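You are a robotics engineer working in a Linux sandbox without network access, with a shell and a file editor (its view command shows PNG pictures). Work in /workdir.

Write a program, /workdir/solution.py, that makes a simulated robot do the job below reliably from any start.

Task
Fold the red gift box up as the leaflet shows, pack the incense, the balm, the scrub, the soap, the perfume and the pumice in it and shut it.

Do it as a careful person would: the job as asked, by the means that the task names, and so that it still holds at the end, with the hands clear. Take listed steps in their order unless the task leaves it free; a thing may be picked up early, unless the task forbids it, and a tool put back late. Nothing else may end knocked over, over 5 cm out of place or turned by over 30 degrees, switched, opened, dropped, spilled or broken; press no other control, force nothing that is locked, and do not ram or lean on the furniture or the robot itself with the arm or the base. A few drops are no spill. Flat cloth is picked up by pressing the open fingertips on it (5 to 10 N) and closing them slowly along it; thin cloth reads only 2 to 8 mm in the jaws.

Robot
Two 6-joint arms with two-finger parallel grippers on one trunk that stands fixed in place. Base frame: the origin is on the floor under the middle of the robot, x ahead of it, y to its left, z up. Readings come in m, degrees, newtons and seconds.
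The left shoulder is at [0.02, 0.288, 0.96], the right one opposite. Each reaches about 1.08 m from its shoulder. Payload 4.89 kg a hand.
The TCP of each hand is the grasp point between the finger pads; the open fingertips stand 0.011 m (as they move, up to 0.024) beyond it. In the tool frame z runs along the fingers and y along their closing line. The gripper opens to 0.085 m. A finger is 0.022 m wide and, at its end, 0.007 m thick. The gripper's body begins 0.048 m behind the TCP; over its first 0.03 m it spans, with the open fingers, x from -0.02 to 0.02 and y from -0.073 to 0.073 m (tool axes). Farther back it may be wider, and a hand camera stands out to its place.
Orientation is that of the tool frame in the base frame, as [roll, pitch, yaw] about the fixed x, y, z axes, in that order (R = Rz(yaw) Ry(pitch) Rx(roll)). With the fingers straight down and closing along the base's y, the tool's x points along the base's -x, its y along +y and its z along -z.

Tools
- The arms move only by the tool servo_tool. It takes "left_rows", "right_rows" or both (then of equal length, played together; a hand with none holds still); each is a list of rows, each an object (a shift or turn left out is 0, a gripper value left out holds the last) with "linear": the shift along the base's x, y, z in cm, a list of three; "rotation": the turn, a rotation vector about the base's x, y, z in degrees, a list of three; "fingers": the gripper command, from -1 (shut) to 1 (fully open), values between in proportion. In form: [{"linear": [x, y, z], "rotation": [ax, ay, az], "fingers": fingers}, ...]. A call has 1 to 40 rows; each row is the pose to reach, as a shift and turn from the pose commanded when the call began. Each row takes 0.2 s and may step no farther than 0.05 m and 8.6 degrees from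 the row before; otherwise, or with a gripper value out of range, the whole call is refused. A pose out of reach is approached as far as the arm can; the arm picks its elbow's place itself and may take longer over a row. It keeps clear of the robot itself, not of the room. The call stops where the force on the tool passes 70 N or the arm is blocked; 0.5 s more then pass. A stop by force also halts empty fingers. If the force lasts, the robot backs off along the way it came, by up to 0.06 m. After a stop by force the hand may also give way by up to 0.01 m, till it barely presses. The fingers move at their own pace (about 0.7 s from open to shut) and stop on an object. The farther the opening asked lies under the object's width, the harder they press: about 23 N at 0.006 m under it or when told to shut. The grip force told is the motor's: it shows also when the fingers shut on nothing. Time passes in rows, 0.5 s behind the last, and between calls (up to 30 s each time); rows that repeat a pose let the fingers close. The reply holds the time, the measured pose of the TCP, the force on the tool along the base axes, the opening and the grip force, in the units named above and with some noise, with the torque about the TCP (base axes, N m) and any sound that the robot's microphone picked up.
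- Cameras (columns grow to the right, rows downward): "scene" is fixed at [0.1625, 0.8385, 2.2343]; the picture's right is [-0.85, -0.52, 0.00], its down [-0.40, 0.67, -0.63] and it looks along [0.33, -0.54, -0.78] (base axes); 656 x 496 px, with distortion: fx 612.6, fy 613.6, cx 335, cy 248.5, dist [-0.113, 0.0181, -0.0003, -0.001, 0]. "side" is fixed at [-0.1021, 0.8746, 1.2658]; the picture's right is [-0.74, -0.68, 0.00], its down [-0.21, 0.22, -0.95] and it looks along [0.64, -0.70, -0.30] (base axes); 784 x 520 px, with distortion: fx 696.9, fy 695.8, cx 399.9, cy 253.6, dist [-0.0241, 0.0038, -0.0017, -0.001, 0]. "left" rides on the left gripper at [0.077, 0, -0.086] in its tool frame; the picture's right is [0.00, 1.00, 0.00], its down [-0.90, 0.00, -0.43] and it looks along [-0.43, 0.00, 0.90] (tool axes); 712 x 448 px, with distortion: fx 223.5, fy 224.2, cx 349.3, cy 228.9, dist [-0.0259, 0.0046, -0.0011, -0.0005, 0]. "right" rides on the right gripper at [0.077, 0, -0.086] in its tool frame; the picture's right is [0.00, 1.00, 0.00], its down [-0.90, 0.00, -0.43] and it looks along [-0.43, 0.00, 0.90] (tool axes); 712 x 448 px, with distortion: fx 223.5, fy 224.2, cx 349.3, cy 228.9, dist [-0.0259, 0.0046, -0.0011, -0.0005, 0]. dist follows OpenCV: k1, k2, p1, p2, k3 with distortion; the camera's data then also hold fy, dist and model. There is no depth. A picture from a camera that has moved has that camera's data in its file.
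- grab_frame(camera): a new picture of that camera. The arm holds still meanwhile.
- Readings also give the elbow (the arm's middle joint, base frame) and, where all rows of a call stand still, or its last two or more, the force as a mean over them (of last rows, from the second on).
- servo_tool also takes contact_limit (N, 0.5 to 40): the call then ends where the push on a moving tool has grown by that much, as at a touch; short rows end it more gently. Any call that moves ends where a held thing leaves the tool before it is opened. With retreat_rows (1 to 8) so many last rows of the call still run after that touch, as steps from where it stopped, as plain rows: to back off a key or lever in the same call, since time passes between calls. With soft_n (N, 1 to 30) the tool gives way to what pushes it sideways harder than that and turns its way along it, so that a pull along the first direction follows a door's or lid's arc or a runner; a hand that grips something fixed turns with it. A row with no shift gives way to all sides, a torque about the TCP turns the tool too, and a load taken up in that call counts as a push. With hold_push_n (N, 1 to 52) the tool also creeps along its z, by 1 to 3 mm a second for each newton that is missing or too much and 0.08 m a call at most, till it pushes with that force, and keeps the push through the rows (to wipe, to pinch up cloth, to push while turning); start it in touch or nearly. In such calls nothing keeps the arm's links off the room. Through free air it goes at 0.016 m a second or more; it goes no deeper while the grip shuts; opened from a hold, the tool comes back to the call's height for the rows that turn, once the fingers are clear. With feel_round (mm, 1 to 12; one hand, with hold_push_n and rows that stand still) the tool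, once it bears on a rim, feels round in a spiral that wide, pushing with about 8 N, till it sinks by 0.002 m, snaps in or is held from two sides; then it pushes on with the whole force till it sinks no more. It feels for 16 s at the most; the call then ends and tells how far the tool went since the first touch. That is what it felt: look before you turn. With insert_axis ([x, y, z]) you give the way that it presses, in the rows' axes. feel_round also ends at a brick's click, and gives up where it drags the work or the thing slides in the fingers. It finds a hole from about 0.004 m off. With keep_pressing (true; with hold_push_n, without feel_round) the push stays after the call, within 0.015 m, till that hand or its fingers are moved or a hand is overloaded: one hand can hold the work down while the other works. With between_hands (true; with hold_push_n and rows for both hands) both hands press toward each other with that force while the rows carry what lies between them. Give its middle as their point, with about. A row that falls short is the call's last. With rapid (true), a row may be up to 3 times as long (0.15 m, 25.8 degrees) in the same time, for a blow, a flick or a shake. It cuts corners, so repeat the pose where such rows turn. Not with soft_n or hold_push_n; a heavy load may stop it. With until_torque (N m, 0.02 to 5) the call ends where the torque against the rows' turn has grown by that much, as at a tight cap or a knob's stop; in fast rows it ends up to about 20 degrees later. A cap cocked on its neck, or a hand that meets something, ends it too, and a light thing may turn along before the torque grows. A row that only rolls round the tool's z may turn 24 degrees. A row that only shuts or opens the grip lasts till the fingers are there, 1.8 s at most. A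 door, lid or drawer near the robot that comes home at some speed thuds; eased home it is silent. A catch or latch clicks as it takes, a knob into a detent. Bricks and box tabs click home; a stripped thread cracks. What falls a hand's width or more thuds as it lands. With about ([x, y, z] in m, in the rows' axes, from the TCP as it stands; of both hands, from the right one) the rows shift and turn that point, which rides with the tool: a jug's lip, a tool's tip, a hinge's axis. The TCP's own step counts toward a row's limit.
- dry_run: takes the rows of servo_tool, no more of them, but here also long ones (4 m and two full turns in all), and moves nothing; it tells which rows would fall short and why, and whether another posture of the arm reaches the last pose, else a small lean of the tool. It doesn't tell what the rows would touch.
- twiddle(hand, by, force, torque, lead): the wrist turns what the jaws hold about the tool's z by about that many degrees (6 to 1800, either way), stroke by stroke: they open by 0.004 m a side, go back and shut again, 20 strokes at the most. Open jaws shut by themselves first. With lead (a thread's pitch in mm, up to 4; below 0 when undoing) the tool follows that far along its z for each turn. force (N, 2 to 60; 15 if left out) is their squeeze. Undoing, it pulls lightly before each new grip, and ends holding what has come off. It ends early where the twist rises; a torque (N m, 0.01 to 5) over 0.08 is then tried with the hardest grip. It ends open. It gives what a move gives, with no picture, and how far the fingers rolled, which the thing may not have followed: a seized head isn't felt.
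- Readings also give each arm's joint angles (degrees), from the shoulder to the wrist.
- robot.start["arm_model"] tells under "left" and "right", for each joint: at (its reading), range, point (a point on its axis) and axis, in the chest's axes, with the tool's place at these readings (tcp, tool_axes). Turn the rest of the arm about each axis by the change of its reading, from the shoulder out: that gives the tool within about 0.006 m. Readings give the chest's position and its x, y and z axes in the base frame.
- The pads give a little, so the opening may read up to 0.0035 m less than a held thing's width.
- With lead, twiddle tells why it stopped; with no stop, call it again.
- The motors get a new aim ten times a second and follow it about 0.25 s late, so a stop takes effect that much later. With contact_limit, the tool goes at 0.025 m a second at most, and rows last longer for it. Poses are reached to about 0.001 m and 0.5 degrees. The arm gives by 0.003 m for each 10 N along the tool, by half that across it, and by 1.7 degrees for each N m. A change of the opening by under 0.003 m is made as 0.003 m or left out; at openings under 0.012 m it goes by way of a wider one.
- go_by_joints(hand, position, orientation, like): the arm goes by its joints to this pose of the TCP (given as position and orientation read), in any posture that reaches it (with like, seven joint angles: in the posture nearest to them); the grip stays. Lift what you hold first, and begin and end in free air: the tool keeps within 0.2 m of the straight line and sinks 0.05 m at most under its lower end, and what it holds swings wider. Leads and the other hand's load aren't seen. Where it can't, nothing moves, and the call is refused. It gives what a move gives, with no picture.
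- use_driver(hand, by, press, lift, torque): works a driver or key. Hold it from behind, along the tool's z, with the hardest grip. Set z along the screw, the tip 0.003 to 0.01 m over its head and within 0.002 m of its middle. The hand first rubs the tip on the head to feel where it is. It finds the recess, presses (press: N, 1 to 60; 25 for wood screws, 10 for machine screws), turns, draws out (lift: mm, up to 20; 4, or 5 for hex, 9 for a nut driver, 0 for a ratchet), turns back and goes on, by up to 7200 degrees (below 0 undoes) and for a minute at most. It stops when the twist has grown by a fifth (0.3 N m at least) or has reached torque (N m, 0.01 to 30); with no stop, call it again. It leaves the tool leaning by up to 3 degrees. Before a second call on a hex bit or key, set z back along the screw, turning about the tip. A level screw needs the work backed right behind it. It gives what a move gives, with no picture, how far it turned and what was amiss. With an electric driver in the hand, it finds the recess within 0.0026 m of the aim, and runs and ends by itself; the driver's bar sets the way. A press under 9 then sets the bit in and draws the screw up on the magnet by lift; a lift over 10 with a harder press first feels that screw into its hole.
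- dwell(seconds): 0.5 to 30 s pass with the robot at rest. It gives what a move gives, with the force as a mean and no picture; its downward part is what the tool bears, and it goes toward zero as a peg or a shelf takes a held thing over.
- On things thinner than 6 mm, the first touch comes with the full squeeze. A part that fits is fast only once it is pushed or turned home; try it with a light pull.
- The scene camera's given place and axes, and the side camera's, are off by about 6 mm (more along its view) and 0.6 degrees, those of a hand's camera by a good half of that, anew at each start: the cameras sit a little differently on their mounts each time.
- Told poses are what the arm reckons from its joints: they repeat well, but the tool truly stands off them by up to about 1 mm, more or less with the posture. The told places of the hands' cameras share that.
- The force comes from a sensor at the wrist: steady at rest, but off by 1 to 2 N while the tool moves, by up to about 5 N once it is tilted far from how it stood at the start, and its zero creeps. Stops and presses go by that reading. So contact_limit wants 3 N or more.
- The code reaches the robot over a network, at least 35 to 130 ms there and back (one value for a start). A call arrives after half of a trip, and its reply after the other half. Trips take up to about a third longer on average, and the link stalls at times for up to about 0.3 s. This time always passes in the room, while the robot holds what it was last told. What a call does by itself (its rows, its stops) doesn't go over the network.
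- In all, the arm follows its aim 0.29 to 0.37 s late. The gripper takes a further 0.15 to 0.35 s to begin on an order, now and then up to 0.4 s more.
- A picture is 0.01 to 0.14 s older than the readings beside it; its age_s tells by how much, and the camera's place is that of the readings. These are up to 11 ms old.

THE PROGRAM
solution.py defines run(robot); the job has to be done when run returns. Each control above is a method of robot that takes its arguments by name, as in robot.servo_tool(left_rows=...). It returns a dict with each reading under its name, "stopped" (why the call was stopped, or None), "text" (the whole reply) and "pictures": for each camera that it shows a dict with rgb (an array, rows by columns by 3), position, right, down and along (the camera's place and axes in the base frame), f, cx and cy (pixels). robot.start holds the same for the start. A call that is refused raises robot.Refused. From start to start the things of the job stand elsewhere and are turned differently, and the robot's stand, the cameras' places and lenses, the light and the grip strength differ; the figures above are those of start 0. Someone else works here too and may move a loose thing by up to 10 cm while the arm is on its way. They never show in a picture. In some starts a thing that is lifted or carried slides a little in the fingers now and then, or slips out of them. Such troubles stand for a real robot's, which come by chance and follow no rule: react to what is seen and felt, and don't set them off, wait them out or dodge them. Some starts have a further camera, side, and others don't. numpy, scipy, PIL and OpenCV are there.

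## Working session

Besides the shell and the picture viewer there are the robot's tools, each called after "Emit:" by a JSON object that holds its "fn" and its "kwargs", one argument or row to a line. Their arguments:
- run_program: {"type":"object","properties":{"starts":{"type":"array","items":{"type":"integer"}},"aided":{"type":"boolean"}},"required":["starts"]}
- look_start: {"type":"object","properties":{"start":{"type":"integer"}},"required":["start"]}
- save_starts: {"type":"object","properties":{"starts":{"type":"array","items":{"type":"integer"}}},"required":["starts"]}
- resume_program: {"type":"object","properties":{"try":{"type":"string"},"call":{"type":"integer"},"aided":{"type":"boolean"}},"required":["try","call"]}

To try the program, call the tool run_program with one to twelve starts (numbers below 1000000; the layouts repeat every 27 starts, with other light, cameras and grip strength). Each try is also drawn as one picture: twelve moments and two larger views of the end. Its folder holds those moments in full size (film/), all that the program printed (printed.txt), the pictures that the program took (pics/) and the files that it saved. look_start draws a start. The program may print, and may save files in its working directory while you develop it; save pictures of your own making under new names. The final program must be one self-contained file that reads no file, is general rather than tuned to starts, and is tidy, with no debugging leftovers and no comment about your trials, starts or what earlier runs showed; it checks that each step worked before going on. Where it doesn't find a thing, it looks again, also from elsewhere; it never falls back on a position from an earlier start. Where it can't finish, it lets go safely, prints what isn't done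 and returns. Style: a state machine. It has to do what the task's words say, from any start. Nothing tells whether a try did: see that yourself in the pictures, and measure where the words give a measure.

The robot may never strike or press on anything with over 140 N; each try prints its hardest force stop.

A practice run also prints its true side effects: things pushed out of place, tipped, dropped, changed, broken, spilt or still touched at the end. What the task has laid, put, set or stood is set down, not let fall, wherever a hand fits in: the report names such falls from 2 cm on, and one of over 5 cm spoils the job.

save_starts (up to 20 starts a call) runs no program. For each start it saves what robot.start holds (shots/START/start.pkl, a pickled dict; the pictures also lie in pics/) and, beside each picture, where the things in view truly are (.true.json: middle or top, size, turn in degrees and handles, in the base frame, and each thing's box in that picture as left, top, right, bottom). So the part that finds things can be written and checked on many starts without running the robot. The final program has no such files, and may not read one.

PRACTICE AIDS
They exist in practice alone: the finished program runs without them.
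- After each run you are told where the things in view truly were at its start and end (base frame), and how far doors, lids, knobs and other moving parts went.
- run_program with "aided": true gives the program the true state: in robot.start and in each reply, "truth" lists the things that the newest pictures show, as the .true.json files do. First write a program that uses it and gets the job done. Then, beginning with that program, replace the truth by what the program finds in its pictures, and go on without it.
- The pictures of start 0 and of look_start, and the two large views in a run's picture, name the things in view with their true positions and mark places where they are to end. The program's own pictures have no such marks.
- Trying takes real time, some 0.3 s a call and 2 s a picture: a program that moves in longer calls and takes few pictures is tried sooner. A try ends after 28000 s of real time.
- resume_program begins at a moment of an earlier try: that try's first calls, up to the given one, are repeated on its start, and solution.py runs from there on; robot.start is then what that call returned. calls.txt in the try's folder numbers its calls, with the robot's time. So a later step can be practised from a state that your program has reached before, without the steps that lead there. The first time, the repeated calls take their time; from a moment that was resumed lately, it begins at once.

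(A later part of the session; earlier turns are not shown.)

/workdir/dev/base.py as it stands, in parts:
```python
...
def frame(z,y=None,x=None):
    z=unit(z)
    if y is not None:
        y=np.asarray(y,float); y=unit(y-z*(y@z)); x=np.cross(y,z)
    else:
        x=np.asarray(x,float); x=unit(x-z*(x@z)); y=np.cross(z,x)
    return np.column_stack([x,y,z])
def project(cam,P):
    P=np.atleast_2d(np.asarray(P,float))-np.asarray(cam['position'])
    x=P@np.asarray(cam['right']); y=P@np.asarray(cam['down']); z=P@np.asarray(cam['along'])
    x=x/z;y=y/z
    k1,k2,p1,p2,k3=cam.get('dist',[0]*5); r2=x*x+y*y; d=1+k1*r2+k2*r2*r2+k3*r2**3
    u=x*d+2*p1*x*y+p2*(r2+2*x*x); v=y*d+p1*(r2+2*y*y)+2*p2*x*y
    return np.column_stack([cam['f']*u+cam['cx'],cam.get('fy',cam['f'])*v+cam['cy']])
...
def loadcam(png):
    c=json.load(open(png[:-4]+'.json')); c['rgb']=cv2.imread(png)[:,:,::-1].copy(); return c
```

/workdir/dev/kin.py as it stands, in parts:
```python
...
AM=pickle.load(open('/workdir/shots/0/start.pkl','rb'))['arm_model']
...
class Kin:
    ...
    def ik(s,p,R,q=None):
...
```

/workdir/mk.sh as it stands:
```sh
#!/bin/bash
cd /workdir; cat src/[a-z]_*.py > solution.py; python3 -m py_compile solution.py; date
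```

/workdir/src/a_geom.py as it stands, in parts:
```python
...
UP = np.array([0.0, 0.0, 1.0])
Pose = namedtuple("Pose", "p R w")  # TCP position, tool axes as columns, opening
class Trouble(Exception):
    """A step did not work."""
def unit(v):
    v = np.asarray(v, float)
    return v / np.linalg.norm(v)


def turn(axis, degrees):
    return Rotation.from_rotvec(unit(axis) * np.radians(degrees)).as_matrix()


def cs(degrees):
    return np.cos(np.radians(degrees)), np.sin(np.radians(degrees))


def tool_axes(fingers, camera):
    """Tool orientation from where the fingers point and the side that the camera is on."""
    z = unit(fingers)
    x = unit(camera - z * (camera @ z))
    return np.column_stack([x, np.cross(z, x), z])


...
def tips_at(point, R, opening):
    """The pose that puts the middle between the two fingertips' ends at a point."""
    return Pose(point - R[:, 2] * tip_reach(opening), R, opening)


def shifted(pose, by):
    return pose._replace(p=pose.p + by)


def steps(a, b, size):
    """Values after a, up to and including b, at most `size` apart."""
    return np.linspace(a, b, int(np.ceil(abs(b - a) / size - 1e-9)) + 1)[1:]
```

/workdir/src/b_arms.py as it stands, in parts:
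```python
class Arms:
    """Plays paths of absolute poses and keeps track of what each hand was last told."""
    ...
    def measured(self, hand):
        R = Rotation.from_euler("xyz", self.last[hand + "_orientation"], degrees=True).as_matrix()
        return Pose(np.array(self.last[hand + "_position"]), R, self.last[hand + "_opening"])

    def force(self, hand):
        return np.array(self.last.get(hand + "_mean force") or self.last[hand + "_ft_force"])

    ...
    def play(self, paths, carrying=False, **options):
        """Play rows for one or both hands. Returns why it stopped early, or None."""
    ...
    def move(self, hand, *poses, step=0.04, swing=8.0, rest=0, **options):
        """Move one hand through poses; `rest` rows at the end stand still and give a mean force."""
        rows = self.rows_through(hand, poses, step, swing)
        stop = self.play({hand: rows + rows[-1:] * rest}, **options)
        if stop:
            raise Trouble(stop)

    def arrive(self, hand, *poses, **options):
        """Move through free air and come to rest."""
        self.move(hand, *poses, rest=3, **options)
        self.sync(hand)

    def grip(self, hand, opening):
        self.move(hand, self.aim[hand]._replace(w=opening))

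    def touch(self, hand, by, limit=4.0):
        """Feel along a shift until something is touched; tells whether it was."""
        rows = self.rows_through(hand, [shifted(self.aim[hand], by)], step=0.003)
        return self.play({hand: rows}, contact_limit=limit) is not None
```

```bash
cd /workdir && cat > dev/rect.py <<'E'
import sys; sys.path.insert(0,'/workdir/dev')
from base import *
def rect(cam,z=0.74,x=(0.5,1.3),y=(-0.8,0.7),s=0.002):
    xs=np.arange(x[1],x[0],-s); ys=np.arange(y[1],y[0],-s)
    X,Y=np.meshgrid(xs,ys,indexing='ij'); P=np.stack([X,Y,np.full_like(X,z)],-1).reshape(-1,3)
    uv=project(cam,P); d=(P-cam['position'])@np.array(cam['along'])
    r=np.linalg.norm(P-cam['position'],axis=1)
    uv[d<0.3*r]=-10
    uv=uv.reshape(*X.shape,2).astype(np.float32)
    return cv2.remap(cam['rgb'],uv[...,0],uv[...,1],cv2.INTER_CUBIC)
if __name__=='__main__':
    rows=[]
    for s in sys.argv[1:]:
        rows.append(np.hstack([rect(loadcam(f'/workdir/shots/{s}/pics/000_{c}.png'),s=0.003) for c in ('scene','left','right')]))
    cv2.imwrite('/workdir/dev/a.png',np.vstack(rows)[:,:,::-1])
E
python3 dev/rect.py 3 7 8 24; cat dev/kin.py; cat shots/3/pics/000_left.json
```

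```text
import pickle, numpy as np
from scipy.spatial.transform import Rotation as Rot
AM=pickle.load(open('/workdir/shots/0/start.pkl','rb'))['arm_model']
IDX=[0,1,3,4,5,6]
class Kin:
    def __init__(s,h):
        m=AM[h]; s.at=np.array(m['at'])[IDX]; s.pt=np.array(m['point'])[IDX]+[0,0,0.96]; s.ax=np.array(m['axis'])[IDX]
        s.ax/=np.linalg.norm(s.ax,axis=1)[:,None]; s.rng=np.array(m['range'])[IDX]; s.tcp=np.array(m['tcp'])+[0,0,0.96]; s.R=np.array(m['tool_axes']).T
    def fk(s,q):
        R=np.eye(3); t=np.zeros(3); pts=[];axs=[]
        for i in range(6):
            pts.append(R@s.pt[i]+t); axs.append(R@s.ax[i])
            Ri=Rot.from_rotvec(s.ax[i]*np.radians(q[i]-s.at[i])).as_matrix()
            t=t+R@(s.pt[i]-Ri@s.pt[i]); R=R@Ri
        return R@s.tcp+t,R@s.R,np.array(pts),np.array(axs)
    def ik(s,p,R,q=None):
        q=np.array(s.at if q is None else q,float)
        for it in range(60):
            p0,R0,pts,axs=s.fk(q)
            e=np.r_[p-p0,0.3*Rot.from_matrix(R@R0.T).as_rotvec()]
            if np.linalg.norm(e)<1e-4: break
            J=np.vstack([np.cross(axs,p0-pts).T,0.3*axs.T])
            d=np.degrees(J.T@np.linalg.solve(J@J.T+1e-4*np.eye(6),e)); d*=min(1,15/np.abs(d).max())
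            q=np.clip(q+d,s.rng[:,0],s.rng[:,1])
        return q,np.linalg.norm(e)
if __name__=='__main__':
    np.set_printoptions(precision=3,suppress=True)
    k=Kin('left'); R=np.diag([-1.,1,-1])
    for x in (0.8,0.85,0.88,0.9,0.92):
        print(x,[ (y,round(k.ik(np.array([x,y,0.765]),R)[0][2])) for y in (0.2,0.1,0.05,0,-0.05,-0.1)])
{"position": [0.4824, 0.2753, 1.1663], "right": [0.0006, 1.0, -0.0012], "down": [0.9025, -0.0, 0.4307], "along": [0.4307, -0.0013, -0.9025], "f": 223.5, "cx": 349.3, "cy": 228.9, "fy": 224.2, "dist": [-0.0259, 0.0046, -0.0011, -0.0005, 0], "model": "radial", "age_s": 0.093}
```

View /workdir/dev/a.png

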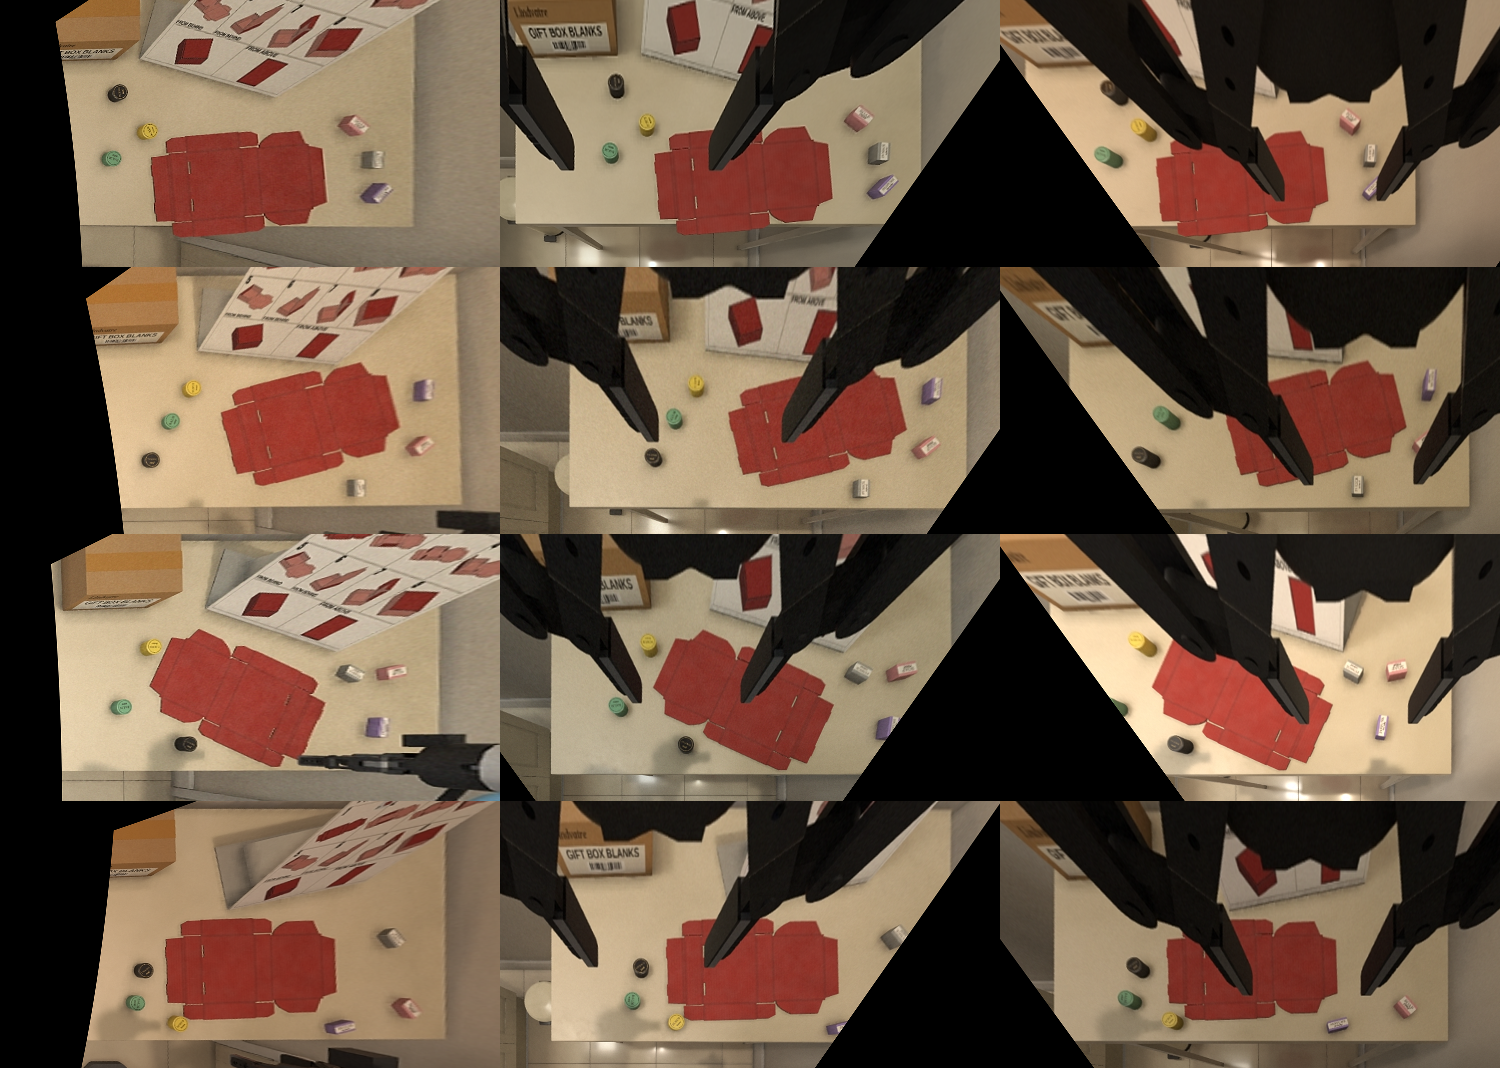

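```bash
cd /workdir && python3 - <<'E'
import json,numpy as np,glob,collections
# pivot coordinates in the box frame, averaged over starts
acc=collections.defaultdict(list)
for s in range(27):
    T={}
    for f in glob.glob(f'shots/{s}/pics/*.true.json'):
        t=json.load(open(f)); t=t if isinstance(t,list) else t['things']
        for x in t: T[x['name']]=x
    b=T['red gift box']; a=np.radians(b['yaw']); R=np.array([[np.cos(a),-np.sin(a)],[np.sin(a),np.cos(a)]])
    for n,x in T.items():
        if 'pivot' in x: acc[n].append(np.r_[(np.array(x['pivot'][:2])-b['centre'][:2])@R,(np.array(x['centre'][:2])-b['centre'][:2])@R])
for n,v in acc.items(): print(n,len(v),np.round(np.mean(v,0)*1000,1),np.round(np.std(v,0)*1000,1))
E
```

```text
red gift box right back ear 22 [126.7  78.1 126.1 105.6] [0.7 0.7 0.6 0.8]
red gift box right lid wing 24 [ 97.1 207.2 115.9 210.3] [1.2 0.6 1.1 0.7]
red gift box right side 15 [ 1.015e+02 -1.000e-01  1.262e+02 -1.000e-01] [0.4 0.6 0.4 0.9]
red gift box right front ear 22 [ 126.6  -78.4  126.  -107.5] [0.5 0.7 0.7 0.8]
red gift box back wall 16 [1.000e-01 8.150e+01 1.000e-01 1.061e+02] [0.5 0.3 0.7 0.4]
red gift box lid 23 [1.000e-01 1.305e+02 2.000e-01 2.072e+02] [0.8 0.4 1.1 0.3]
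red gift box inner wall 18 [  -0.  -137.4   -0.  -161.5] [0.8 0.3 0.8 0.3]
red gift box wall top 18 [-1.000e-01 -1.306e+02  0.000e+00 -1.341e+02] [0.6 0.4 0.6 0.3]
red gift box lid flap 20 [2.000e-01 2.835e+02 3.000e-01 3.037e+02] [1.5 0.5 1.6 0.4]
red gift box front wall 10 [-2.000e-01 -8.160e+01 -1.000e-01 -1.062e+02] [0.6 0.4 0.6 0.3]
red gift box left back ear 3 [-126.6   78.4 -125.6  106. ] [0.7 0.8 0.6 0.4]
red gift box left lid wing 11 [ -97.1  207.2 -115.8  210.2] [1.4 0.7 1.3 0.8]
red gift box left side 2 [-1.012e+02 -4.000e-01 -1.264e+02  1.000e-01] [0.1 0.4 0.2 0.7]
red gift box left front ear 2 [-126.6  -78.1 -125.9 -107.2] [0.1 0.8 0.8 0.8]
door 1 [215.2 759.4 575.4 916. ] [0. 0. 0. 0.]
```

```bash
cd /workdir && cat > src/x_dev.py <<'E'


np.set_printoptions(precision=4,suppress=True,linewidth=200)
SHORT={'right side':'rs','left side':'ls','right front ear':'rfe','left front ear':'lfe','right back ear':'rbe','left back ear':'lbe','front wall':'fw','wall top':'wt','inner wall':'iw','back wall':'bw','lid':'lid','lid flap':'flap','right lid wing':'rw','left lid wing':'lw'}
PIV={'right side':(.1015,0),'left side':(-.1015,0),'right front ear':(.1266,-.0783),'left front ear':(-.1266,-.0783),'right back ear':(.1266,.0783),'left back ear':(-.1266,.0783),'front wall':(0,-.0815),'wall top':(0,-.1306),'inner wall':(0,-.1374),'back wall':(0,.0815),'lid':(0,.1305),'lid flap':(0,.2835),'right lid wing':(.097,.2072),'left lid wing':(-.097,.2072)}
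def truth(r):
    t=r.get('truth') or []
    if isinstance(t,dict): t=t.get('things',t)
    return {x['name'].replace('red gift box ','').replace('red gift ',''):x for x in t}
def st(J,tag,h=None):
    A=J.arms; T=truth(A.last); b=T.get('box',{})
    f='' if h is None else np.round(A.force(h)@J.box.axes,1)
    snd=[l for l in A.last['text'].split('\n') if 'sound' in l or 'heard' in l or 'click' in l]
    print(f"[{tag}] t={A.last['time']}",f,b.get('centre'),b.get('yaw'),b.get('tilt'),' '.join(f"{s}={T[n]['now']:.0f}" for n,s in SHORT.items() if n in T and abs(T[n]['now'])>0.7),*snd)
def look(J,tag,*cams):
    for c in cams or ('scene',):
        r=J.robot.grab_frame(camera=c)
    J.arms.last=dict(J.arms.last,truth=r.get('truth')); st(J,tag)
def true_box(J):
    T=truth(J.arms.last); b=T['box']; a=np.radians(b['yaw']); c=np.array(b['centre'][:2])
    P=[(0,0)]+[PIV[n] for n in PIV if n in T and T[n]['pivot'][2]<0.7445]; Q=[c]+[T[n]['pivot'][:2] for n in PIV if n in T and T[n]['pivot'][2]<0.7445]
    P=np.array(P);Q=np.array(Q)
    def res(x):
        R=turn(UP,np.degrees(x[2]))[:2,:2]
        return np.r_[(P@R.T+x[:2]-Q).ravel(),0.06*(x[2]-a)]
    x=least_squares(res,np.r_[c,a]).x
    return Box(np.array([x[0],x[1],0.74]),turn(UP,np.degrees(x[2]))[:,1])
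E
cat > src/c_fold.py <<'E'


CARD = 0.003
FLOOR_U, FLOOR_V, EAR_V = 0.1015, 0.0815, 0.0783
WALL, WALL_TOP, INNER_WALL, SIDE = 0.049, 0.007, 0.046, 0.0490
LID_V, FLAP_V, WING_U, WING, FLAP = 0.1305, 0.2835, 0.097, 0.0395, 0.0405
HALF_FINGER, PAD = 0.011, 0.007


class Box:
    """The floor panel's frame on the table: U points to the robot, V to the lid."""

    def __init__(self, origin, V):
        self.origin, self.V = origin, V
        self.U = np.cross(V, UP) * np.sign(-V[1])
        self.axes = np.column_stack([self.U, V, UP])

    def at(self, u, v, z=0.0):
        return self.origin + self.axes @ [u, v, z]


class Flap:
    """A panel that lies flat and is swung up by the sides of the fingers."""

    def __init__(self, hinge, out, length, along, camera, opening=0.05):
        self.hinge, self.out, self.length, self.along, self.camera = hinge, out, length, along, camera
        self.opening = opening

    def contact(self, angle, press, depth, lean=0.0):
        """Where a fingertip's leading corner goes: (outward, up) from the hinge."""
        c, s = cs(angle)
        edge = np.array([self.length * c + CARD / 2 * s, self.length * s - CARD / 2 * c])
        c, s = cs(min(90 - lean, angle) * 0 + max(90 - lean, angle))
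        return edge - depth * np.array([c, s]) + press * np.array([-s, c])

    def pose(self, first, second, lean=0.0):
        half = self.along * (self.opening + PAD) / 2
        a = self.hinge + half + self.out * first[0] + UP * first[1]
        b = self.hinge - half + self.out * second[0] + UP * second[1]
        c, s = cs(lean)
        across = unit(np.cross(b - a, UP * c + self.out * s))
        across *= np.sign(across @ self.out)
        down = np.cross(across, unit(b - a))
        R = tool_axes(down * -np.sign(down[2]), across * np.sign(self.camera @ self.out))
        return tips_at((a + b) / 2 + across * HALF_FINGER, R, self.opening)

    def both(self, angle, press, depth, lean=0.0):
        point = self.contact(angle, press, depth, lean)
        return self.pose(point, point, lean)


class Job:
    def __init__(self, robot):
        self.robot, self.arms = robot, Arms(robot)
        self.box = true_box(self)
        self.front, self.back = ("left", "right") if self.box.V[1] < 0 else ("right", "left")

    def park(self, hand):
        side = 1 if hand == "left" else -1
        now = self.arms.aim[hand]
        high = now._replace(p=np.append(now.p[:2], max(now.p[2], self.box.origin[2] + 0.15)))
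        self.arms.arrive(hand, high, Pose(np.array([0.62, 0.36 * side, 0.98]), tool_axes(-UP, np.array([-1.0, 0, 0])), now.w))

    def over(self, hand, pose, height=0.12):
        """Up, across and down to a pose."""
        now = self.arms.aim[hand]
        z = self.box.origin[2] + height
        lifted = [q._replace(p=np.append(q.p[:2], max(q.p[2], z))) for q in (now, pose)]
        self.arms.arrive(hand, *lifted, pose)

    def press(self, hand, force, stiffness):
        arms = self.arms
        free = arms.force(hand)
        if not arms.touch(hand, -0.016 * UP):
            raise Trouble("found nothing to press on")
        for _ in range(3):
            missing = force - (arms.force(hand) - free)[2]
            if missing < 0.15 * force:
                break
            arms.move(hand, shifted(arms.aim[hand], -UP * missing / stiffness), step=0.004, rest=3)
        st(self, "press", hand)

    def hold(self, hand, u, v, force, toward=0.0, lean=26.0):
        box = self.box
        c, s = cs(lean)
        along = box.V * (1 if hand == self.back else -1)
        away = along * cs(toward)[0] + box.U * cs(toward)[1]
        R = tool_axes(-UP * c - away * s, box.U * cs(toward)[0] - along * cs(toward)[1])
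        self.over(hand, tips_at(box.at(u, v, CARD + 0.008) + (UP * s - away * c) * PAD, R, 0.0))
        self.press(hand, force, 2100)

    def let_go(self, hand):
        self.arms.arrive(hand, shifted(self.arms.aim[hand], 0.03 * UP), step=0.015)

    def drag(self, goal):
        box, arms = self.box, self.arms
        spots = {self.front: (0.0, -0.11), self.back: (0.0, 0.24)}
        R = tool_axes(-UP, box.U)
        for hand, (u, v) in spots.items():
            self.over(hand, tips_at(box.at(u, v, CARD + 0.008), R, 0.0))
            self.press(hand, 9, 3300)
        spin = np.degrees(np.arctan2(np.cross(box.V, goal.V)[2], box.V @ goal.V))
        way = max(np.linalg.norm(goal.at(*spot) - box.at(*spot)) for spot in spots.values())
        paths = {hand: [] for hand in spots}
        for t in steps(0, 1, 0.012 / max(way, 0.024)):
            for hand in spots:
                pose, R = arms.aim[hand], turn(UP, t * spin)
                paths[hand].append(Pose(box.origin + t * (goal.origin - box.origin) + R @ (pose.p - box.origin), R @ pose.R, 0.0))
        arms.play(paths)
        st(self, "dragged", self.front)
        arms.play({hand: [shifted(arms.aim[hand], z * UP) for z in (0.005, 0.02, 0.05)] for hand in spots})

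    def lift_flat(self, hand, flap, press):
        """Get a finger below the edge of a flap that lies on the table."""
        arms = self.arms
        above = flap.pose(flap.contact(0, -0.007, -0.006), flap.contact(0, -0.013, -0.006))
        self.over(hand, above)
        if not arms.touch(hand, -0.012 * UP):
            raise Trouble("did not feel the table")
        lower = arms.aim[hand].p[2] - above.p[2] + 0.006
        arms.move(hand, shifted(arms.aim[hand], 0.0003 * UP), rest=1)
        if not arms.touch(hand, -0.016 * flap.out, 3.0):
            raise Trouble("did not feel the flap's edge")
        outward = (arms.aim[hand].p - above.p) @ flap.out + 0.007
        st(self, "edge %.4f %.4f" % (lower, outward), hand)
        flap.hinge = flap.hinge + UP * lower + flap.out * outward
        lift = np.degrees(0.0062 / flap.length)
        edge = lambda angle, by: flap.contact(angle, by, 0)
        path = [flap.pose(edge(0, by), edge(0, by - 0.006)) for by in (press, press)]
        path += [flap.pose(edge(angle, press), edge(0, press - 0.006)) for angle in steps(0, lift, lift / 3)]
        arms.move(hand, *path, rest=2)
        st(self, "A", hand)
        path = [flap.pose(edge(lift, press), edge(0, by)) for by in steps(press - 0.006, press, 0.002)]
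        path += [flap.pose(edge(lift, by), edge(0, press)) for by in steps(press, press - 0.006, 0.002)]
        for angle in steps(lift, 4 * lift, lift / 2):
            lag = 0.006 * (4 - angle / lift) / 3
            path.append(flap.pose(flap.contact(angle, press - lag, 0.006 - lag), flap.contact(angle, press, 0.006)))
        arms.move(hand, *path, rest=2)
        st(self, "lifted", hand)
        return 4 * lift

    def swing(self, hand, flap, start, goal, press, depth=0.006, lean=(0, 0)):
        size = np.degrees(0.005 / flap.length)
        pose = lambda angle, press: flap.both(angle, press, np.interp(angle, [60, 100], [depth, 0.010]), np.interp(angle, [0, 100], lean))
        self.arms.move(hand, *[pose(angle, np.interp(angle, [30, 60], [press, 0.002])) for angle in steps(start, goal, size)], rest=2)
        st(self, "swung", hand)
        path = [pose(angle, 0) for angle in steps(goal, 0.57 * (goal - 9) - 6, 2 * size)]
        self.arms.arrive(hand, *path, shifted(path[-1], 0.008 * flap.out + 0.015 * UP))
        st(self, "left", hand)

    def fold_overhang(self, hand, flap, goal):
        self.over(hand, shifted(flap.both(0, 0, 0.012, 50), 0.022 * flap.out))
        self.arms.move(hand, flap.both(0, 0, 0.012, 50), step=0.008)
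        self.swing(hand, flap, 0, goal, 0.001, 0.012, (50, 30))

    def fold_sides(self):
        hand = self.front
        self.hold(self.back, 0.03, 0.0, 25, toward=35, lean=30)
        self.box = box = true_box(self)
        flap = Flap(box.at(-FLOOR_U, -0.035, CARD / 2), -box.U, SIDE, -box.V, -box.U)
        self.swing(hand, flap, self.lift_flat(hand, flap, 0.0025), 144, 0.0025)
        self.let_go(self.back)
        self.park(hand)
        self.hold(self.back, -0.02, 0.02, 25)
        self.fold_overhang(hand, Flap(box.at(FLOOR_U, -0.03, CARD / 2), box.U, SIDE, -box.V, box.U, 0.0), 144)
        self.let_go(self.back)

    def fold_ear(self, hand, su, sv):
        box, arms = self.box, self.arms
        hinge = box.at(su * FLOOR_U, sv * EAR_V, 0.0075)

        def pose(angle, off=0.0):
            c, s = cs(angle)
            ear, behind = sv * box.V * c - su * box.U * s, sv * box.V * s + su * box.U * c
            return tips_at(hinge + 0.036 * ear + (HALF_FINGER + CARD / 2 + off) * behind, tool_axes(-UP, behind), 0.0)
        self.over(hand, pose(0, 0.026))
        arms.move(hand, pose(0), step=0.008)
        for a in (0, 45, 90, 135):
            arms.move(hand, *[pose(angle) for angle in steps(a, min(a + 45, 170), 7.6)], rest=2)
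            st(self, "ear %d" % (a + 45), hand)
        arms.move(hand, *[pose(angle) for angle in steps(170, 80, 7.6)])
        arms.arrive(hand, pose(80, 0.015), shifted(pose(80, 0.015), 0.06 * UP))
        st(self, "ear left", hand)

    def fold_ears(self):
        for hand, holder, sv in ((self.back, self.front, 1), (self.front, self.back, -1)):
            self.park(hand)
            self.hold(holder, 0.0, -sv * 0.105, 20)
            look(self, "ears")
            self.box = true_box(self)
            for su in (-1, 1):
                self.fold_ear(hand, su, sv)
            self.let_go(holder)

    def raise_front(self):
        self.park(self.front)
        self.hold(self.back, 0.0, 0.03, 25)
        look(self, "front")
        self.box = box = true_box(self)
        flap = Flap(box.at(0, -FLOOR_V, CARD / 2), -box.V, WALL + WALL_TOP + INNER_WALL, box.U, -box.V)
        self.swing(self.front, flap, self.lift_flat(self.front, flap, 0.002), 96, 0.002)

    def roll_front(self):
        box, arms, hand = self.box, self.arms, self.front
        R = tool_axes(-UP, box.U)

        def pose(v, z, opening):
            """The inner finger's pad at v, its end at z."""
            return tips_at(box.at(0, v - opening / 2, z), R, opening)

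        def wall(angle):
            c, s = cs(angle)
            length = WALL + WALL_TOP + INNER_WALL
            return -FLOOR_V - length * c - CARD / 2 - 0.011, CARD / 2 + length * s - 0.016

        def inner(angle):
            c, s = cs(angle)
            hinge = np.array([-FLOOR_V, CARD / 2 + WALL]) + WALL_TOP * np.array(cs(angle / 2))[::-1]
            along, normal = np.array([s, c]), np.array([-c, s])
            point = hinge + 0.034 * along + (CARD / 2 - 0.002) * normal
            corner = max(np.array([(0, 0), (PAD, 0), (0.013, 0.005)]), key=lambda q: -q @ normal)
            tip = point - corner
            return tip[0], tip[1]
        self.over(hand, pose(*wall(22), 0.06), height=0.14)
        arms.move(hand, *[pose(*wall(angle), 0.06) for angle in steps(22, 90, 4)], rest=2)
        st(self, "wall", hand)
        for a in range(0, 180, 15):
            rows = []
            for angle in steps(a, a + 15, 5):
                v, z = inner(angle)
                rows.append(pose(v, z, np.interp(angle, [75, 105], [0.06, v + FLOOR_V + CARD / 2 + 0.002])))
            arms.move(hand, *rows, rest=3)
            st(self, "roll %d %.4f" % (a + 15, arms.measured(hand).w), hand)
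            if a == 105:
                look(self, "rolled", "side")
        arms.move(hand, pose(-FLOOR_V + WALL_TOP / 2 + 0.004, z, 0.008), rest=4)
        st(self, "pinch %.4f" % arms.measured(hand).w, hand)
        arms.grip(hand, 0.03)
        st(self, "open", hand)
        arms.arrive(hand, shifted(arms.aim[hand], 0.08 * UP))
        st(self, "up", hand)
        look(self, "front", "side")
E
cat > src/z_run.py <<'E'


def run(robot):
    J=Job(robot)
    goal=Box(np.array([0.69,0.04,0.74]),np.array([0,-1.0,0]))
    J.drag(goal); look(J,'dragged'); J.box=true_box(J); print(J.box.origin,J.box.V)
    J.park(J.front)
    J.fold_sides(); look(J,'sides')
    J.fold_ears()
    J.raise_front(); look(J,'raised')
    J.roll_front()
E
./mk.sh
```

```text
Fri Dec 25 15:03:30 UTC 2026
```

Emit:
{"fn": "run_program", "kwargs": {
  "starts": [3],
  "aided": true
}}

```text
start 3: the program crashed; ended at 61 s after 28 calls; force stops 0; side effects: none; picture: runs/012_start3/film.png
truly, at the start (base frame, m): red gift box middle [0.755, 0.047, 0.741], turned -175.0 degrees; incense middle [1.02, 0.349, 0.751], turned 4.0 degrees; red gift box inside top [0.755, 0.045, 0.743], turned -175.0 degrees; balm middle [0.828, 0.366, 0.751], turned 72.0 degrees; scrub middle [0.908, 0.261, 0.751], turned 23.0 degrees; soap middle [0.93, -0.348, 0.75], turned -129.0 degrees; perfume middle [0.732, -0.415, 0.751], turned -44.0 degrees; pumice middle [0.83, -0.407, 0.749], turned -4.0 degrees; red gift box right lid wing middle [0.658, -0.173, 0.741], turned to 0.0 degrees (shut 90.0, open 0.0); red gift box lid flap middle [0.782, -0.256, 0.741], turned to 0.0 degrees (shut 90.0, open 0.0); red gift box right back ear middle [0.639, -0.069, 0.741], turned to 0.0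 degrees (shut 90.0, open 0.0); red gift box lid middle [0.773, -0.159, 0.741], turned to 0.0 degrees (shut 90.0, open 0.0); red gift box right front ear middle [0.62, 0.143, 0.741], turned to -0.0 degrees (shut 90.0, open 0.0); red gift box inner wall middle [0.741, 0.208, 0.741], turned to -0.0 degrees (shut 90.0, open 0.0); red gift box back wall middle [0.764, -0.059, 0.741], turned to -0.0 degrees (shut 90.0, open 0.0); red gift box wall top middle [0.743, 0.181, 0.741], turned to -0.0 degrees (shut 90.0, open 0.0)
truly, at the end (base frame, m): red gift box middle [0.721, 0.042, 0.741], turned 180.0 degrees; incense middle [1.02, 0.349, 0.751], turned 4.0 degrees; red gift box inside top [0.721, 0.04, 0.743], turned 180.0 degrees; balm middle [0.828, 0.366, 0.751], turned 72.0 degrees; scrub middle [0.908, 0.261, 0.751], turned 23.0 degrees; soap middle [0.93, -0.348, 0.75], turned -129.0 degrees; perfume middle [0.732, -0.415, 0.751], turned -44.0 degrees; pumice middle [0.83, -0.407, 0.749], turned -4.0 degrees; red gift box right side middle [0.595, 0.043, 0.741], turned to -0.0 degrees (shut 90.0, open 0.0); red gift box back wall middle [0.721, -0.064, 0.741], turned to 0.0 degrees (shut 90.0, open 0.0); red gift box front wall middle [0.722, 0.148, 0.742], turned to 0.0 degrees (shut 90.0, open 0.0); red gift box right back ear middle [0.595, -0.063, 0.741], turned to 0.0 degrees (shut 90.0, open 0.0); red gift box wall top middle [0.722, 0.176, 0.742], turned to 0.1 degrees (shut 90.0, open 0.0); red gift box right front ear middle [0.596, 0.15, 0.742], turned to 0.0 degrees (shut 90.0, open 0.0); red gift box left side middle [0.848, 0.041, 0.742], turned to 0.1 degrees (shut 90.0, open 0.0); red gift box left front ear middle [0.848, 0.149, 0.742], turned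 to 0.0 degrees (shut 90.0, open 0.0)
truly, parts that move: red gift box right lid wing turns from 90 (shut) to 0 (open) degrees: 0 at the start, 0 to 0.1 on the way, 0.1 at the end; red gift box lid flap turns from 90 (shut) to 0 (open) degrees: 0 at the start, 0 to 0.1 on the way, 0.1 at the end; red gift box right back ear turns from 90 (shut) to 0 (open) degrees: 0 at the start, 0 to 0 on the way, 0 at the end; red gift box lid turns from 90 (shut) to 0 (open) degrees: 0 at the start, 0 to 0 on the way, 0 at the end; red gift box right front ear turns from 90 (shut) to 0 (open) degrees: -0 at the start, -0 to -0 on the way, 0 at the end; red gift box inner wall turns from 90 (shut) to 0 (open) degrees: -0 at the start, -0 to -0 on the way, 0 at the end; red gift box back wall turns from 90 (shut) to 0 (open) degrees: -0 at the start, -0 to 0.1 on the way, 0 at the end; red gift box wall top turns from 90 (shut) to 0 (open) degrees: -0 at the start, -0 to 0.1 on the way, 0.1 at the end
[press] t=8.2 [ 1.7 -0.9  7.9] [0.755, 0.047, 0.741] -175.0 0 
[press] t=17.5 [ 2.4 -0.2  8.5] [0.755, 0.047, 0.741] -175.0 0 
[dragged] t=19.7 [-0.5  0.   0.3] [0.721, 0.042, 0.742] 180.0 0 
[dragged] t=20.9  [0.721, 0.042, 0.742] 180.0 0 
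[0.7211 0.0416 0.74  ] [-0.0051 -1.      0.    ]
[press] t=32.4 [ 4.1  1.5 24.6] [0.721, 0.042, 0.741] 180.0 0 
[edge 0.0000 0.0037] t=44.7 [1.3 0.2 1.2] [0.721, 0.042, 0.741] 180.0 0 
[A] t=46.8 [-0.2 -0.7 -0.1] [0.721, 0.042, 0.741] 180.0 0 
[lifted] t=50.2 [-0.2 -0.3 -1. ] [0.721, 0.042, 0.741] 180.0 0 
[swung] t=55.2 [-0.4 -0.6 -0.2] [0.721, 0.042, 0.741] 180.0 0 
[left] t=58.1 [ 0.3 -0.2 -0.9] [0.721, 0.042, 0.741] 180.0 0 
Traceback (most recent call last):
  File "solution.py", line 419, in run
    J.fold_sides(); look(J,'sides')
    ~~~~~~~~~~~~^^
  File "solution.py", line 305, in fold_sides
    self.park(hand)
    ~~~~~~~~~^^^^^^
  File "solution.py", line 204, in park
    self.arms.arrive(hand, high, Pose(np.array([0.62, 0.36 * side, 0.98]), tool_axes(-UP, np.array([-1.0, 0, 0])), now.w))
    ~~~~~~~~~~~~~~~~^^^^^^^^^^^^^^^^^^^^^^^^^^^^^^^^^^^^^^^^^^^^^^^^^^^^^^^^^^^^^^^^^^^^^^^^^^^^^^^^^^^^^^^^^^^^^^^^^^^^^^
  File "solution.py", line 133, in arrive
    self.move(hand, *poses, rest=3, **options)
    ~~~~~~~~~^^^^^^^^^^^^^^^^^^^^^^^^^^^^^^^^^
  File "solution.py", line 129, in move
    raise Trouble(stop)
<run_path>.Trouble: the left hand fell short: n: [149.0, 0.1, 145.1]
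right_ft_force: [1.8, 0.9, -0.4]
right_ft_torque: [-0.07, 0.22, 0.11]
right_opening: 0.0
right_finger_force: 23.2
right_joint angles: [20.8, 45.6, 0.0, 94.3, 166.3, 73.2, 59.6]
right_elbow: [0.341, -0.306, 1.257]
left joints allow a turn about the tool's z of: [0.0, -350.0]
chest position: [-0.0001, 0.0, 0.9602]
chest axes: [[1.0, 0.0, 0.0], [0.0, 1.0, 0.0], [0.0, 0.0, 1.0]]
```

```bash
cd /workdir && ls runs/012_start3 runs/012_start3/pics; cut -c1-260 runs/012_start3/calls.txt | head -40
```

```text
runs/012_start3:
calls.txt
film
film.png
pics
printed.txt
solution.py

runs/012_start3/pics:
000_left.json
000_left.png
000_right.json
000_right.png
000_scene.json
000_scene.png
000_side.json
000_side.png
015_scene.json
015_scene.png
1 3.7 s servo_tool
2 5.3 s servo_tool
3 6.7 s servo_tool
4 8.2 s servo_tool
5 11.6 s servo_tool
6 13.2 s servo_tool
7 14.6 s servo_tool
8 16.1 s servo_tool
9 17.5 s servo_tool
10 19.7 s servo_tool
11 20.9 s servo_tool
12 21.0 s grab_frame
13 23.8 s servo_tool
14 27.3 s servo_tool
15 29.1 s servo_tool
16 30.9 s servo_tool
17 32.4 s servo_tool
18 38.0 s servo_tool
19 40.2 s servo_tool
20 41.6 s servo_tool
21 43.5 s servo_tool
22 44.7 s servo_tool
23 46.8 s servo_tool
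24 50.2 s servo_tool
25 55.2 s servo_tool
26 58.1 s servo_tool
27 59.7 s servo_tool
28 61.2 s servo_tool
```

```bash
cd /workdir && cat > src/z_run.py <<'E'


def run(robot):
    J=Job(robot); A=J.arms
    def pr(tag): print(tag,A.last['time'],A.last['right_ft_force'],A.last['right_position'],A.last['left_ft_force'])
    pr('start')
    for k in range(3):
        A.move('left',shifted(A.aim['left'],0.01*UP),rest=3); pr('left only')
    A.last=robot.servo_tool(right_rows=[{}]*3); pr('right zero')
    A.last=robot.servo_tool(right_rows=[{'linear':[0,0,-0.3]}]*3); pr('right down')
    A.last=robot.servo_tool(right_rows=[{}]*3); pr('right zero')
    A.last=robot.servo_tool(right_rows=[{}]*3,left_rows=[{'linear':[0,0,1]}]*3); pr('both')
    A.last=robot.servo_tool(right_rows=[{}]*3,left_rows=[{'linear':[0,0,1]}]*3,contact_limit=4); pr('both contact')
    A.last=robot.servo_tool(left_rows=[{'linear':[0,0,1]}]*3,contact_limit=4); pr('left contact')
    A.last=robot.dwell(seconds=3); pr('dwell')
    print(A.last['text'])
E
./mk.sh
```

```text
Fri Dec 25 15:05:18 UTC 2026
```

Emit:
{"fn": "resume_program", "kwargs": {
  "try": "012_start3",
  "call": 17,
  "aided": true
}}

```text
start 3: the program ran to its end; ended at 49 s after 10 calls; force stops 0; side effects: gift set is still touched; picture: runs/013_start3/film.png
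truly, at the start (base frame, m): red gift box middle [0.755, 0.047, 0.741], turned -175.0 degrees; incense middle [1.02, 0.349, 0.751], turned 4.0 degrees; red gift box inside top [0.755, 0.045, 0.743], turned -175.0 degrees; balm middle [0.828, 0.366, 0.751], turned 72.0 degrees; scrub middle [0.908, 0.261, 0.751], turned 23.0 degrees; soap middle [0.93, -0.348, 0.75], turned -129.0 degrees; perfume middle [0.732, -0.415, 0.751], turned -44.0 degrees; pumice middle [0.83, -0.407, 0.749], turned -4.0 degrees; red gift box right lid wing middle [0.658, -0.173, 0.741], turned to 0.0 degrees (shut 90.0, open 0.0); red gift box lid flap middle [0.782, -0.256, 0.741], turned to 0.0 degrees (shut 90.0, open 0.0); red gift box right back ear middle [0.639, -0.069, 0.741], turned to 0.0 degrees (shut 90.0, open 0.0); red gift box lid middle [0.773, -0.159, 0.741], turned to 0.0 degrees (shut 90.0, open 0.0); red gift box right front ear middle [0.62, 0.143, 0.741], turned to -0.0 degrees (shut 90.0, open 0.0); red gift box inner wall middle [0.741, 0.208, 0.741], turned to -0.0 degrees (shut 90.0, open 0.0); red gift box back wall middle [0.764, -0.059, 0.741], turned to -0.0 degrees (shut 90.0, open 0.0); red gift box wall top middle [0.743, 0.181, 0.741], turned to -0.0 degrees (shut 90.0, open 0.0)
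truly, at the end (base frame, m): red gift box middle [0.722, 0.042, 0.741], turned 180.0 degrees; incense middle [1.02, 0.349, 0.751], turned 4.0 degrees; red gift box inside top [0.722, 0.04, 0.743], turned 180.0 degrees; balm middle [0.828, 0.366, 0.751], turned 72.0 degrees; scrub middle [0.908, 0.261, 0.751], turned 23.0 degrees; soap middle [0.93, -0.348, 0.75], turned -129.0 degrees; perfume middle [0.732, -0.415, 0.751], turned -44.0 degrees; pumice middle [0.83, -0.407, 0.749], turned -4.0 degrees; red gift box right side middle [0.595, 0.043, 0.741], turned to -0.0 degrees (shut 90.0, open 0.0); red gift box back wall middle [0.721, -0.064, 0.741], turned to 0.1 degrees (shut 90.0, open 0.0); red gift box front wall middle [0.722, 0.148, 0.741], turned to 0.0 degrees (shut 90.0, open 0.0); red gift box right back ear middle [0.595, -0.063, 0.741], turned to 0.0 degrees (shut 90.0, open 0.0); red gift box wall top middle [0.722, 0.176, 0.742], turned to 0.1 degrees (shut 90.0, open 0.0); red gift box right front ear middle [0.596, 0.15, 0.741], turned to 0.0 degrees (shut 90.0, open 0.0); red gift box left side middle [0.848, 0.041, 0.742], turned to 0.0 degrees (shut 90.0, open 0.0); red gift box inner wall middle [0.723, 0.203, 0.742], turned to 0.0 degrees (shut 90.0, open 0.0)
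truly, parts that move: red gift box right lid wing turns from 90 (shut) to 0 (open) degrees: 0 at the start, 0 to 0.1 on the way, 0.1 at the end; red gift box lid flap turns from 90 (shut) to 0 (open) degrees: 0 at the start, 0 to 0.1 on the way, 0.1 at the end; red gift box right back ear turns from 90 (shut) to 0 (open) degrees: 0 at the start, 0 to 0 on the way, 0 at the end; red gift box lid turns from 90 (shut) to 0 (open) degrees: 0 at the start, 0 to 0 on the way, 0 at the end; red gift box right front ear turns from 90 (shut) to 0 (open) degrees: -0 at the start, -0 to -0 on the way, 0 at the end; red gift box inner wall turns from 90 (shut) to 0 (open) degrees: -0 at the start, -0 to -0 on the way, 0 at the end; red gift box back wall turns from 90 (shut) to 0 (open) degrees: -0 at the start, -0 to 0.1 on the way, 0.1 at the end; red gift box wall top turns from 90 (shut) to 0 (open) degrees: -0 at the start, -0 to 0.1 on the way, 0.1 at the end
start 32.4 [-4.1, -1.4, 24.6] [0.688, 0.0367, 0.7639] [0.1, 0.6, -0.7]
left only 34.6 [-4.3, -1.4, 24.8] [0.688, 0.0367, 0.7639] [0.4, 0.3, -0.9]
left only 36.1 [-3.9, -1.2, 24.4] [0.6881, 0.0368, 0.7639] [0.1, 0.5, -0.8]
left only 37.5 [-3.8, -1.0, 24.5] [0.6881, 0.0368, 0.7639] [0.3, 0.3, -1.2]
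right zero 38.8 [-3.6, -1.1, 24.5] [0.6881, 0.0368, 0.7639] [0.5, 0.4, -1.2]
right down 40.0 [-5.5, -2.1, 30.1] [0.6881, 0.0367, 0.7637] [0.4, 0.4, -1.1]
right zero 41.2 [-5.6, -1.7, 30.3] [0.6882, 0.0368, 0.7637] [0.4, 0.3, -1.1]
both 42.5 [-5.4, -1.8, 30.3] [0.6882, 0.0368, 0.7637] [0.0, 0.1, -1.0]
both contact 43.9 [-5.1, -1.7, 30.4] [0.6882, 0.0368, 0.7637] [0.4, 0.2, -1.2]
left contact 45.4 [-5.2, -1.8, 30.2] [0.6883, 0.0368, 0.7637] [-0.2, 0.3, -0.1]
dwell 48.9 [-4.8, -1.5, 29.9] [0.6884, 0.0369, 0.7637] [0.1, 0.2, -0.2]
time: 48.9
left_position: [0.6202, 0.3598, 1.0433]
left_orientation: [-179.9, 0.2, 179.9]
left_ft_force: [0.1, 0.2, -0.2]
left_mean force: [-0.1, 0.2, -0.15]
left_ft_torque: [-0.03, 0.01, 0.0]
left_opening: 0.0
left_finger_force: 25.0
left_joint angles: [-7.7, 9.1, 0.0, 94.9, 104.1, 89.9, -7.7]
left_elbow: [0.1281, 0.4219, 1.3799]
right_position: [0.6884, 0.0369, 0.7637]
right_orientation: [148.7, 0.2, 145.1]
right_ft_force: [-4.8, -1.5, 29.9]
right_mean force: [-4.9, -1.65, 30.18]
right_ft_torque: [0.09, 0.18, 0.16]
right_opening: 0.0
right_finger_force: 22.6
right_joint angles: [20.7, 49.1, 0.0, 94.0, 169.7, 73.1, 59.6]
right_elbow: [0.3579, -0.2999, 1.2381]
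chest position: [-0.0007, 0.0, 0.96]
chest axes: [[1.0, 0.0, 0.0008], [0.0, 1.0, 0.0001], [-0.0008, -0.0001, 1.0]]
```

```bash
cd /workdir && python3 - <<'E'
import sys; sys.path.insert(0,'dev')
from kin import *
from base import *
print({h:{k:np.round(np.array(v),3).tolist() for k,v in AM[h].items()} for h in AM})
for h,sg in (('left',1),('right',-1)):
    k=Kin(h)
    for p in ([0.82,0.16*sg,0.77],[0.62,0.0,0.77],[0.8,0.45*sg,0.77]):
        q=None;o=[]
        for az in (180,135,90,225,270):
            q,e=k.ik(np.array(p),frame([0,0,-1],x=[np.cos(np.radians(az)),np.sin(np.radians(az)),0]))
            o.append((az,round(q[0]),round(q[5])))
        print(h,p,o)
E
```

```text
Traceback (most recent call last):
numpy._core._exceptions._UFuncOutputCastingError: Cannot cast ufunc 'multiply' output from dtype('float64') to dtype('bool') with casting rule 'same_kind'

During handling of the above exception, another exception occurred:

Traceback (most recent call last):
  File "<stdin>", line 4, in <module>
numpy._core._exceptions._UFuncOutputCastingError: Cannot cast ufunc 'multiply' output from dtype('float64') to dtype('bool') with casting rule 'same_kind'
```

```bash
cd /workdir && python3 - <<'E'
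import sys; sys.path.insert(0,'dev')
from kin import *
from base import *
print(AM)
for h,sg in (('left',1),('right',-1)):
    k=Kin(h)
    for p in ([0.82,0.16*sg,0.77],[0.62,0.0,0.77],[0.8,0.45*sg,0.77]):
        q=None;o=[]
        for az in (180,135,90,225,270):
            q,e=k.ik(np.array(p),frame([0,0,-1],x=[np.cos(np.radians(az)),np.sin(np.radians(az)),0]))
            o.append((az,round(q[0]),round(q[5])))
        print(h,p,o)
E
```

```text
{'left': {'at': [16.71, 9.12, 0.0, 96.16, 105.33, 89.96, 16.78], 'range': [[-170.0, 170.0], [-95.0, 112.0], [0.0, 0.0], [2.0, 164.0], [-66.0, 273.0], [-170.0, 170.0], [-175.0, 175.0]], 'point': [[0.06, 0.42, 0.0], [0.0203, 0.2878, 0.0], [0.0203, 0.2878, 0.0], [0.1225, 0.3939, 0.4196], [0.4847, 0.2852, 0.3163], [0.4482, 0.1635, 0.3163], [0.544, 0.1347, 0.2164]], 'axis': [[0.0, 0.0, -1.0], [0.2876, 0.9578, 0.0], [0.0, 0.0, 0.0], [0.2876, 0.9578, 0.0], [-0.2876, -0.9578, 0.0], [0.9578, -0.2876, 0.0009], [-0.0007, 0.0009, 1.0]], 'slides': [False, False, False, False, False, False, False], 'tcp': [0.5441, 0.1346, 0.0744], 'tool_axes': [[-1.0, -0.0012, -0.0007], [-0.0012, 1.0, -0.0009], [0.0007, -0.0009, -1.0]]}, 'right': {'at': [-6.43, 7.37, 0.0, 103.2, 110.5, 90.0, -6.46], 'range': [[-170.0, 170.0], [-95.0, 112.0], [0.0, 0.0], [2.0, 164.0], [-66.0, 273.0], [-170.0, 170.0], [-175.0, 175.0]], 'point': [[0.06, -0.42, 0.0], [0.0754, -0.2829, 0.0], [0.0754, -0.2829, 0.0], [0.115, -0.4191, 0.4215], [0.4797, -0.4602, 0.2838], [0.4939, -0.334, 0.2838], [0.5931, -0.3452, 0.1836]], 'axis': [[0.0, 0.0, 1.0], [0.1119, 0.9937, 0.0], [0.0, 0.0, 0.0], [0.1119, 0.9937, 0.0], [-0.1119, -0.9937, 0.0], [-0.9937, 0.1119, 0.0012], [-0.0012, 0.0001, -1.0]], 'slides': [False, False, False, False, False, False, False], 'tcp': [0.593, -0.3452, 0.0416],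 'tool_axes': [[-1.0, -0.0007, 0.0012], [-0.0007, 1.0, 0.0001], [-0.0012, 0.0001, -1.0]]}}
left [0.82, 0.16, 0.77] [(180, 9, 9), (135, 9, -36), (90, 9, -81), (225, 9, 54), (270, 9, 99)]
left [0.62, 0.0, 0.77] [(180, 26, 26), (135, 26, -19), (90, 26, -64), (225, 26, 71), (270, 26, 116)]
left [0.8, 0.45, 0.77] [(180, -13, -13), (135, -13, -58), (90, -13, -103), (225, -13, 32), (270, -13, 77)]
right [0.82, -0.16, 0.77] [(180, 9, 9), (135, 9, 54), (90, 9, 99), (225, 9, -36), (270, 9, -81)]
right [0.62, 0.0, 0.77] [(180, 26, 26), (135, 26, 71), (90, 26, 116), (225, 26, -19), (270, 26, -64)]
right [0.8, -0.45, 0.77] [(180, -13, -13), (135, -13, 32), (90, -13, 77), (225, -13, -58), (270, -13, -103)]
```

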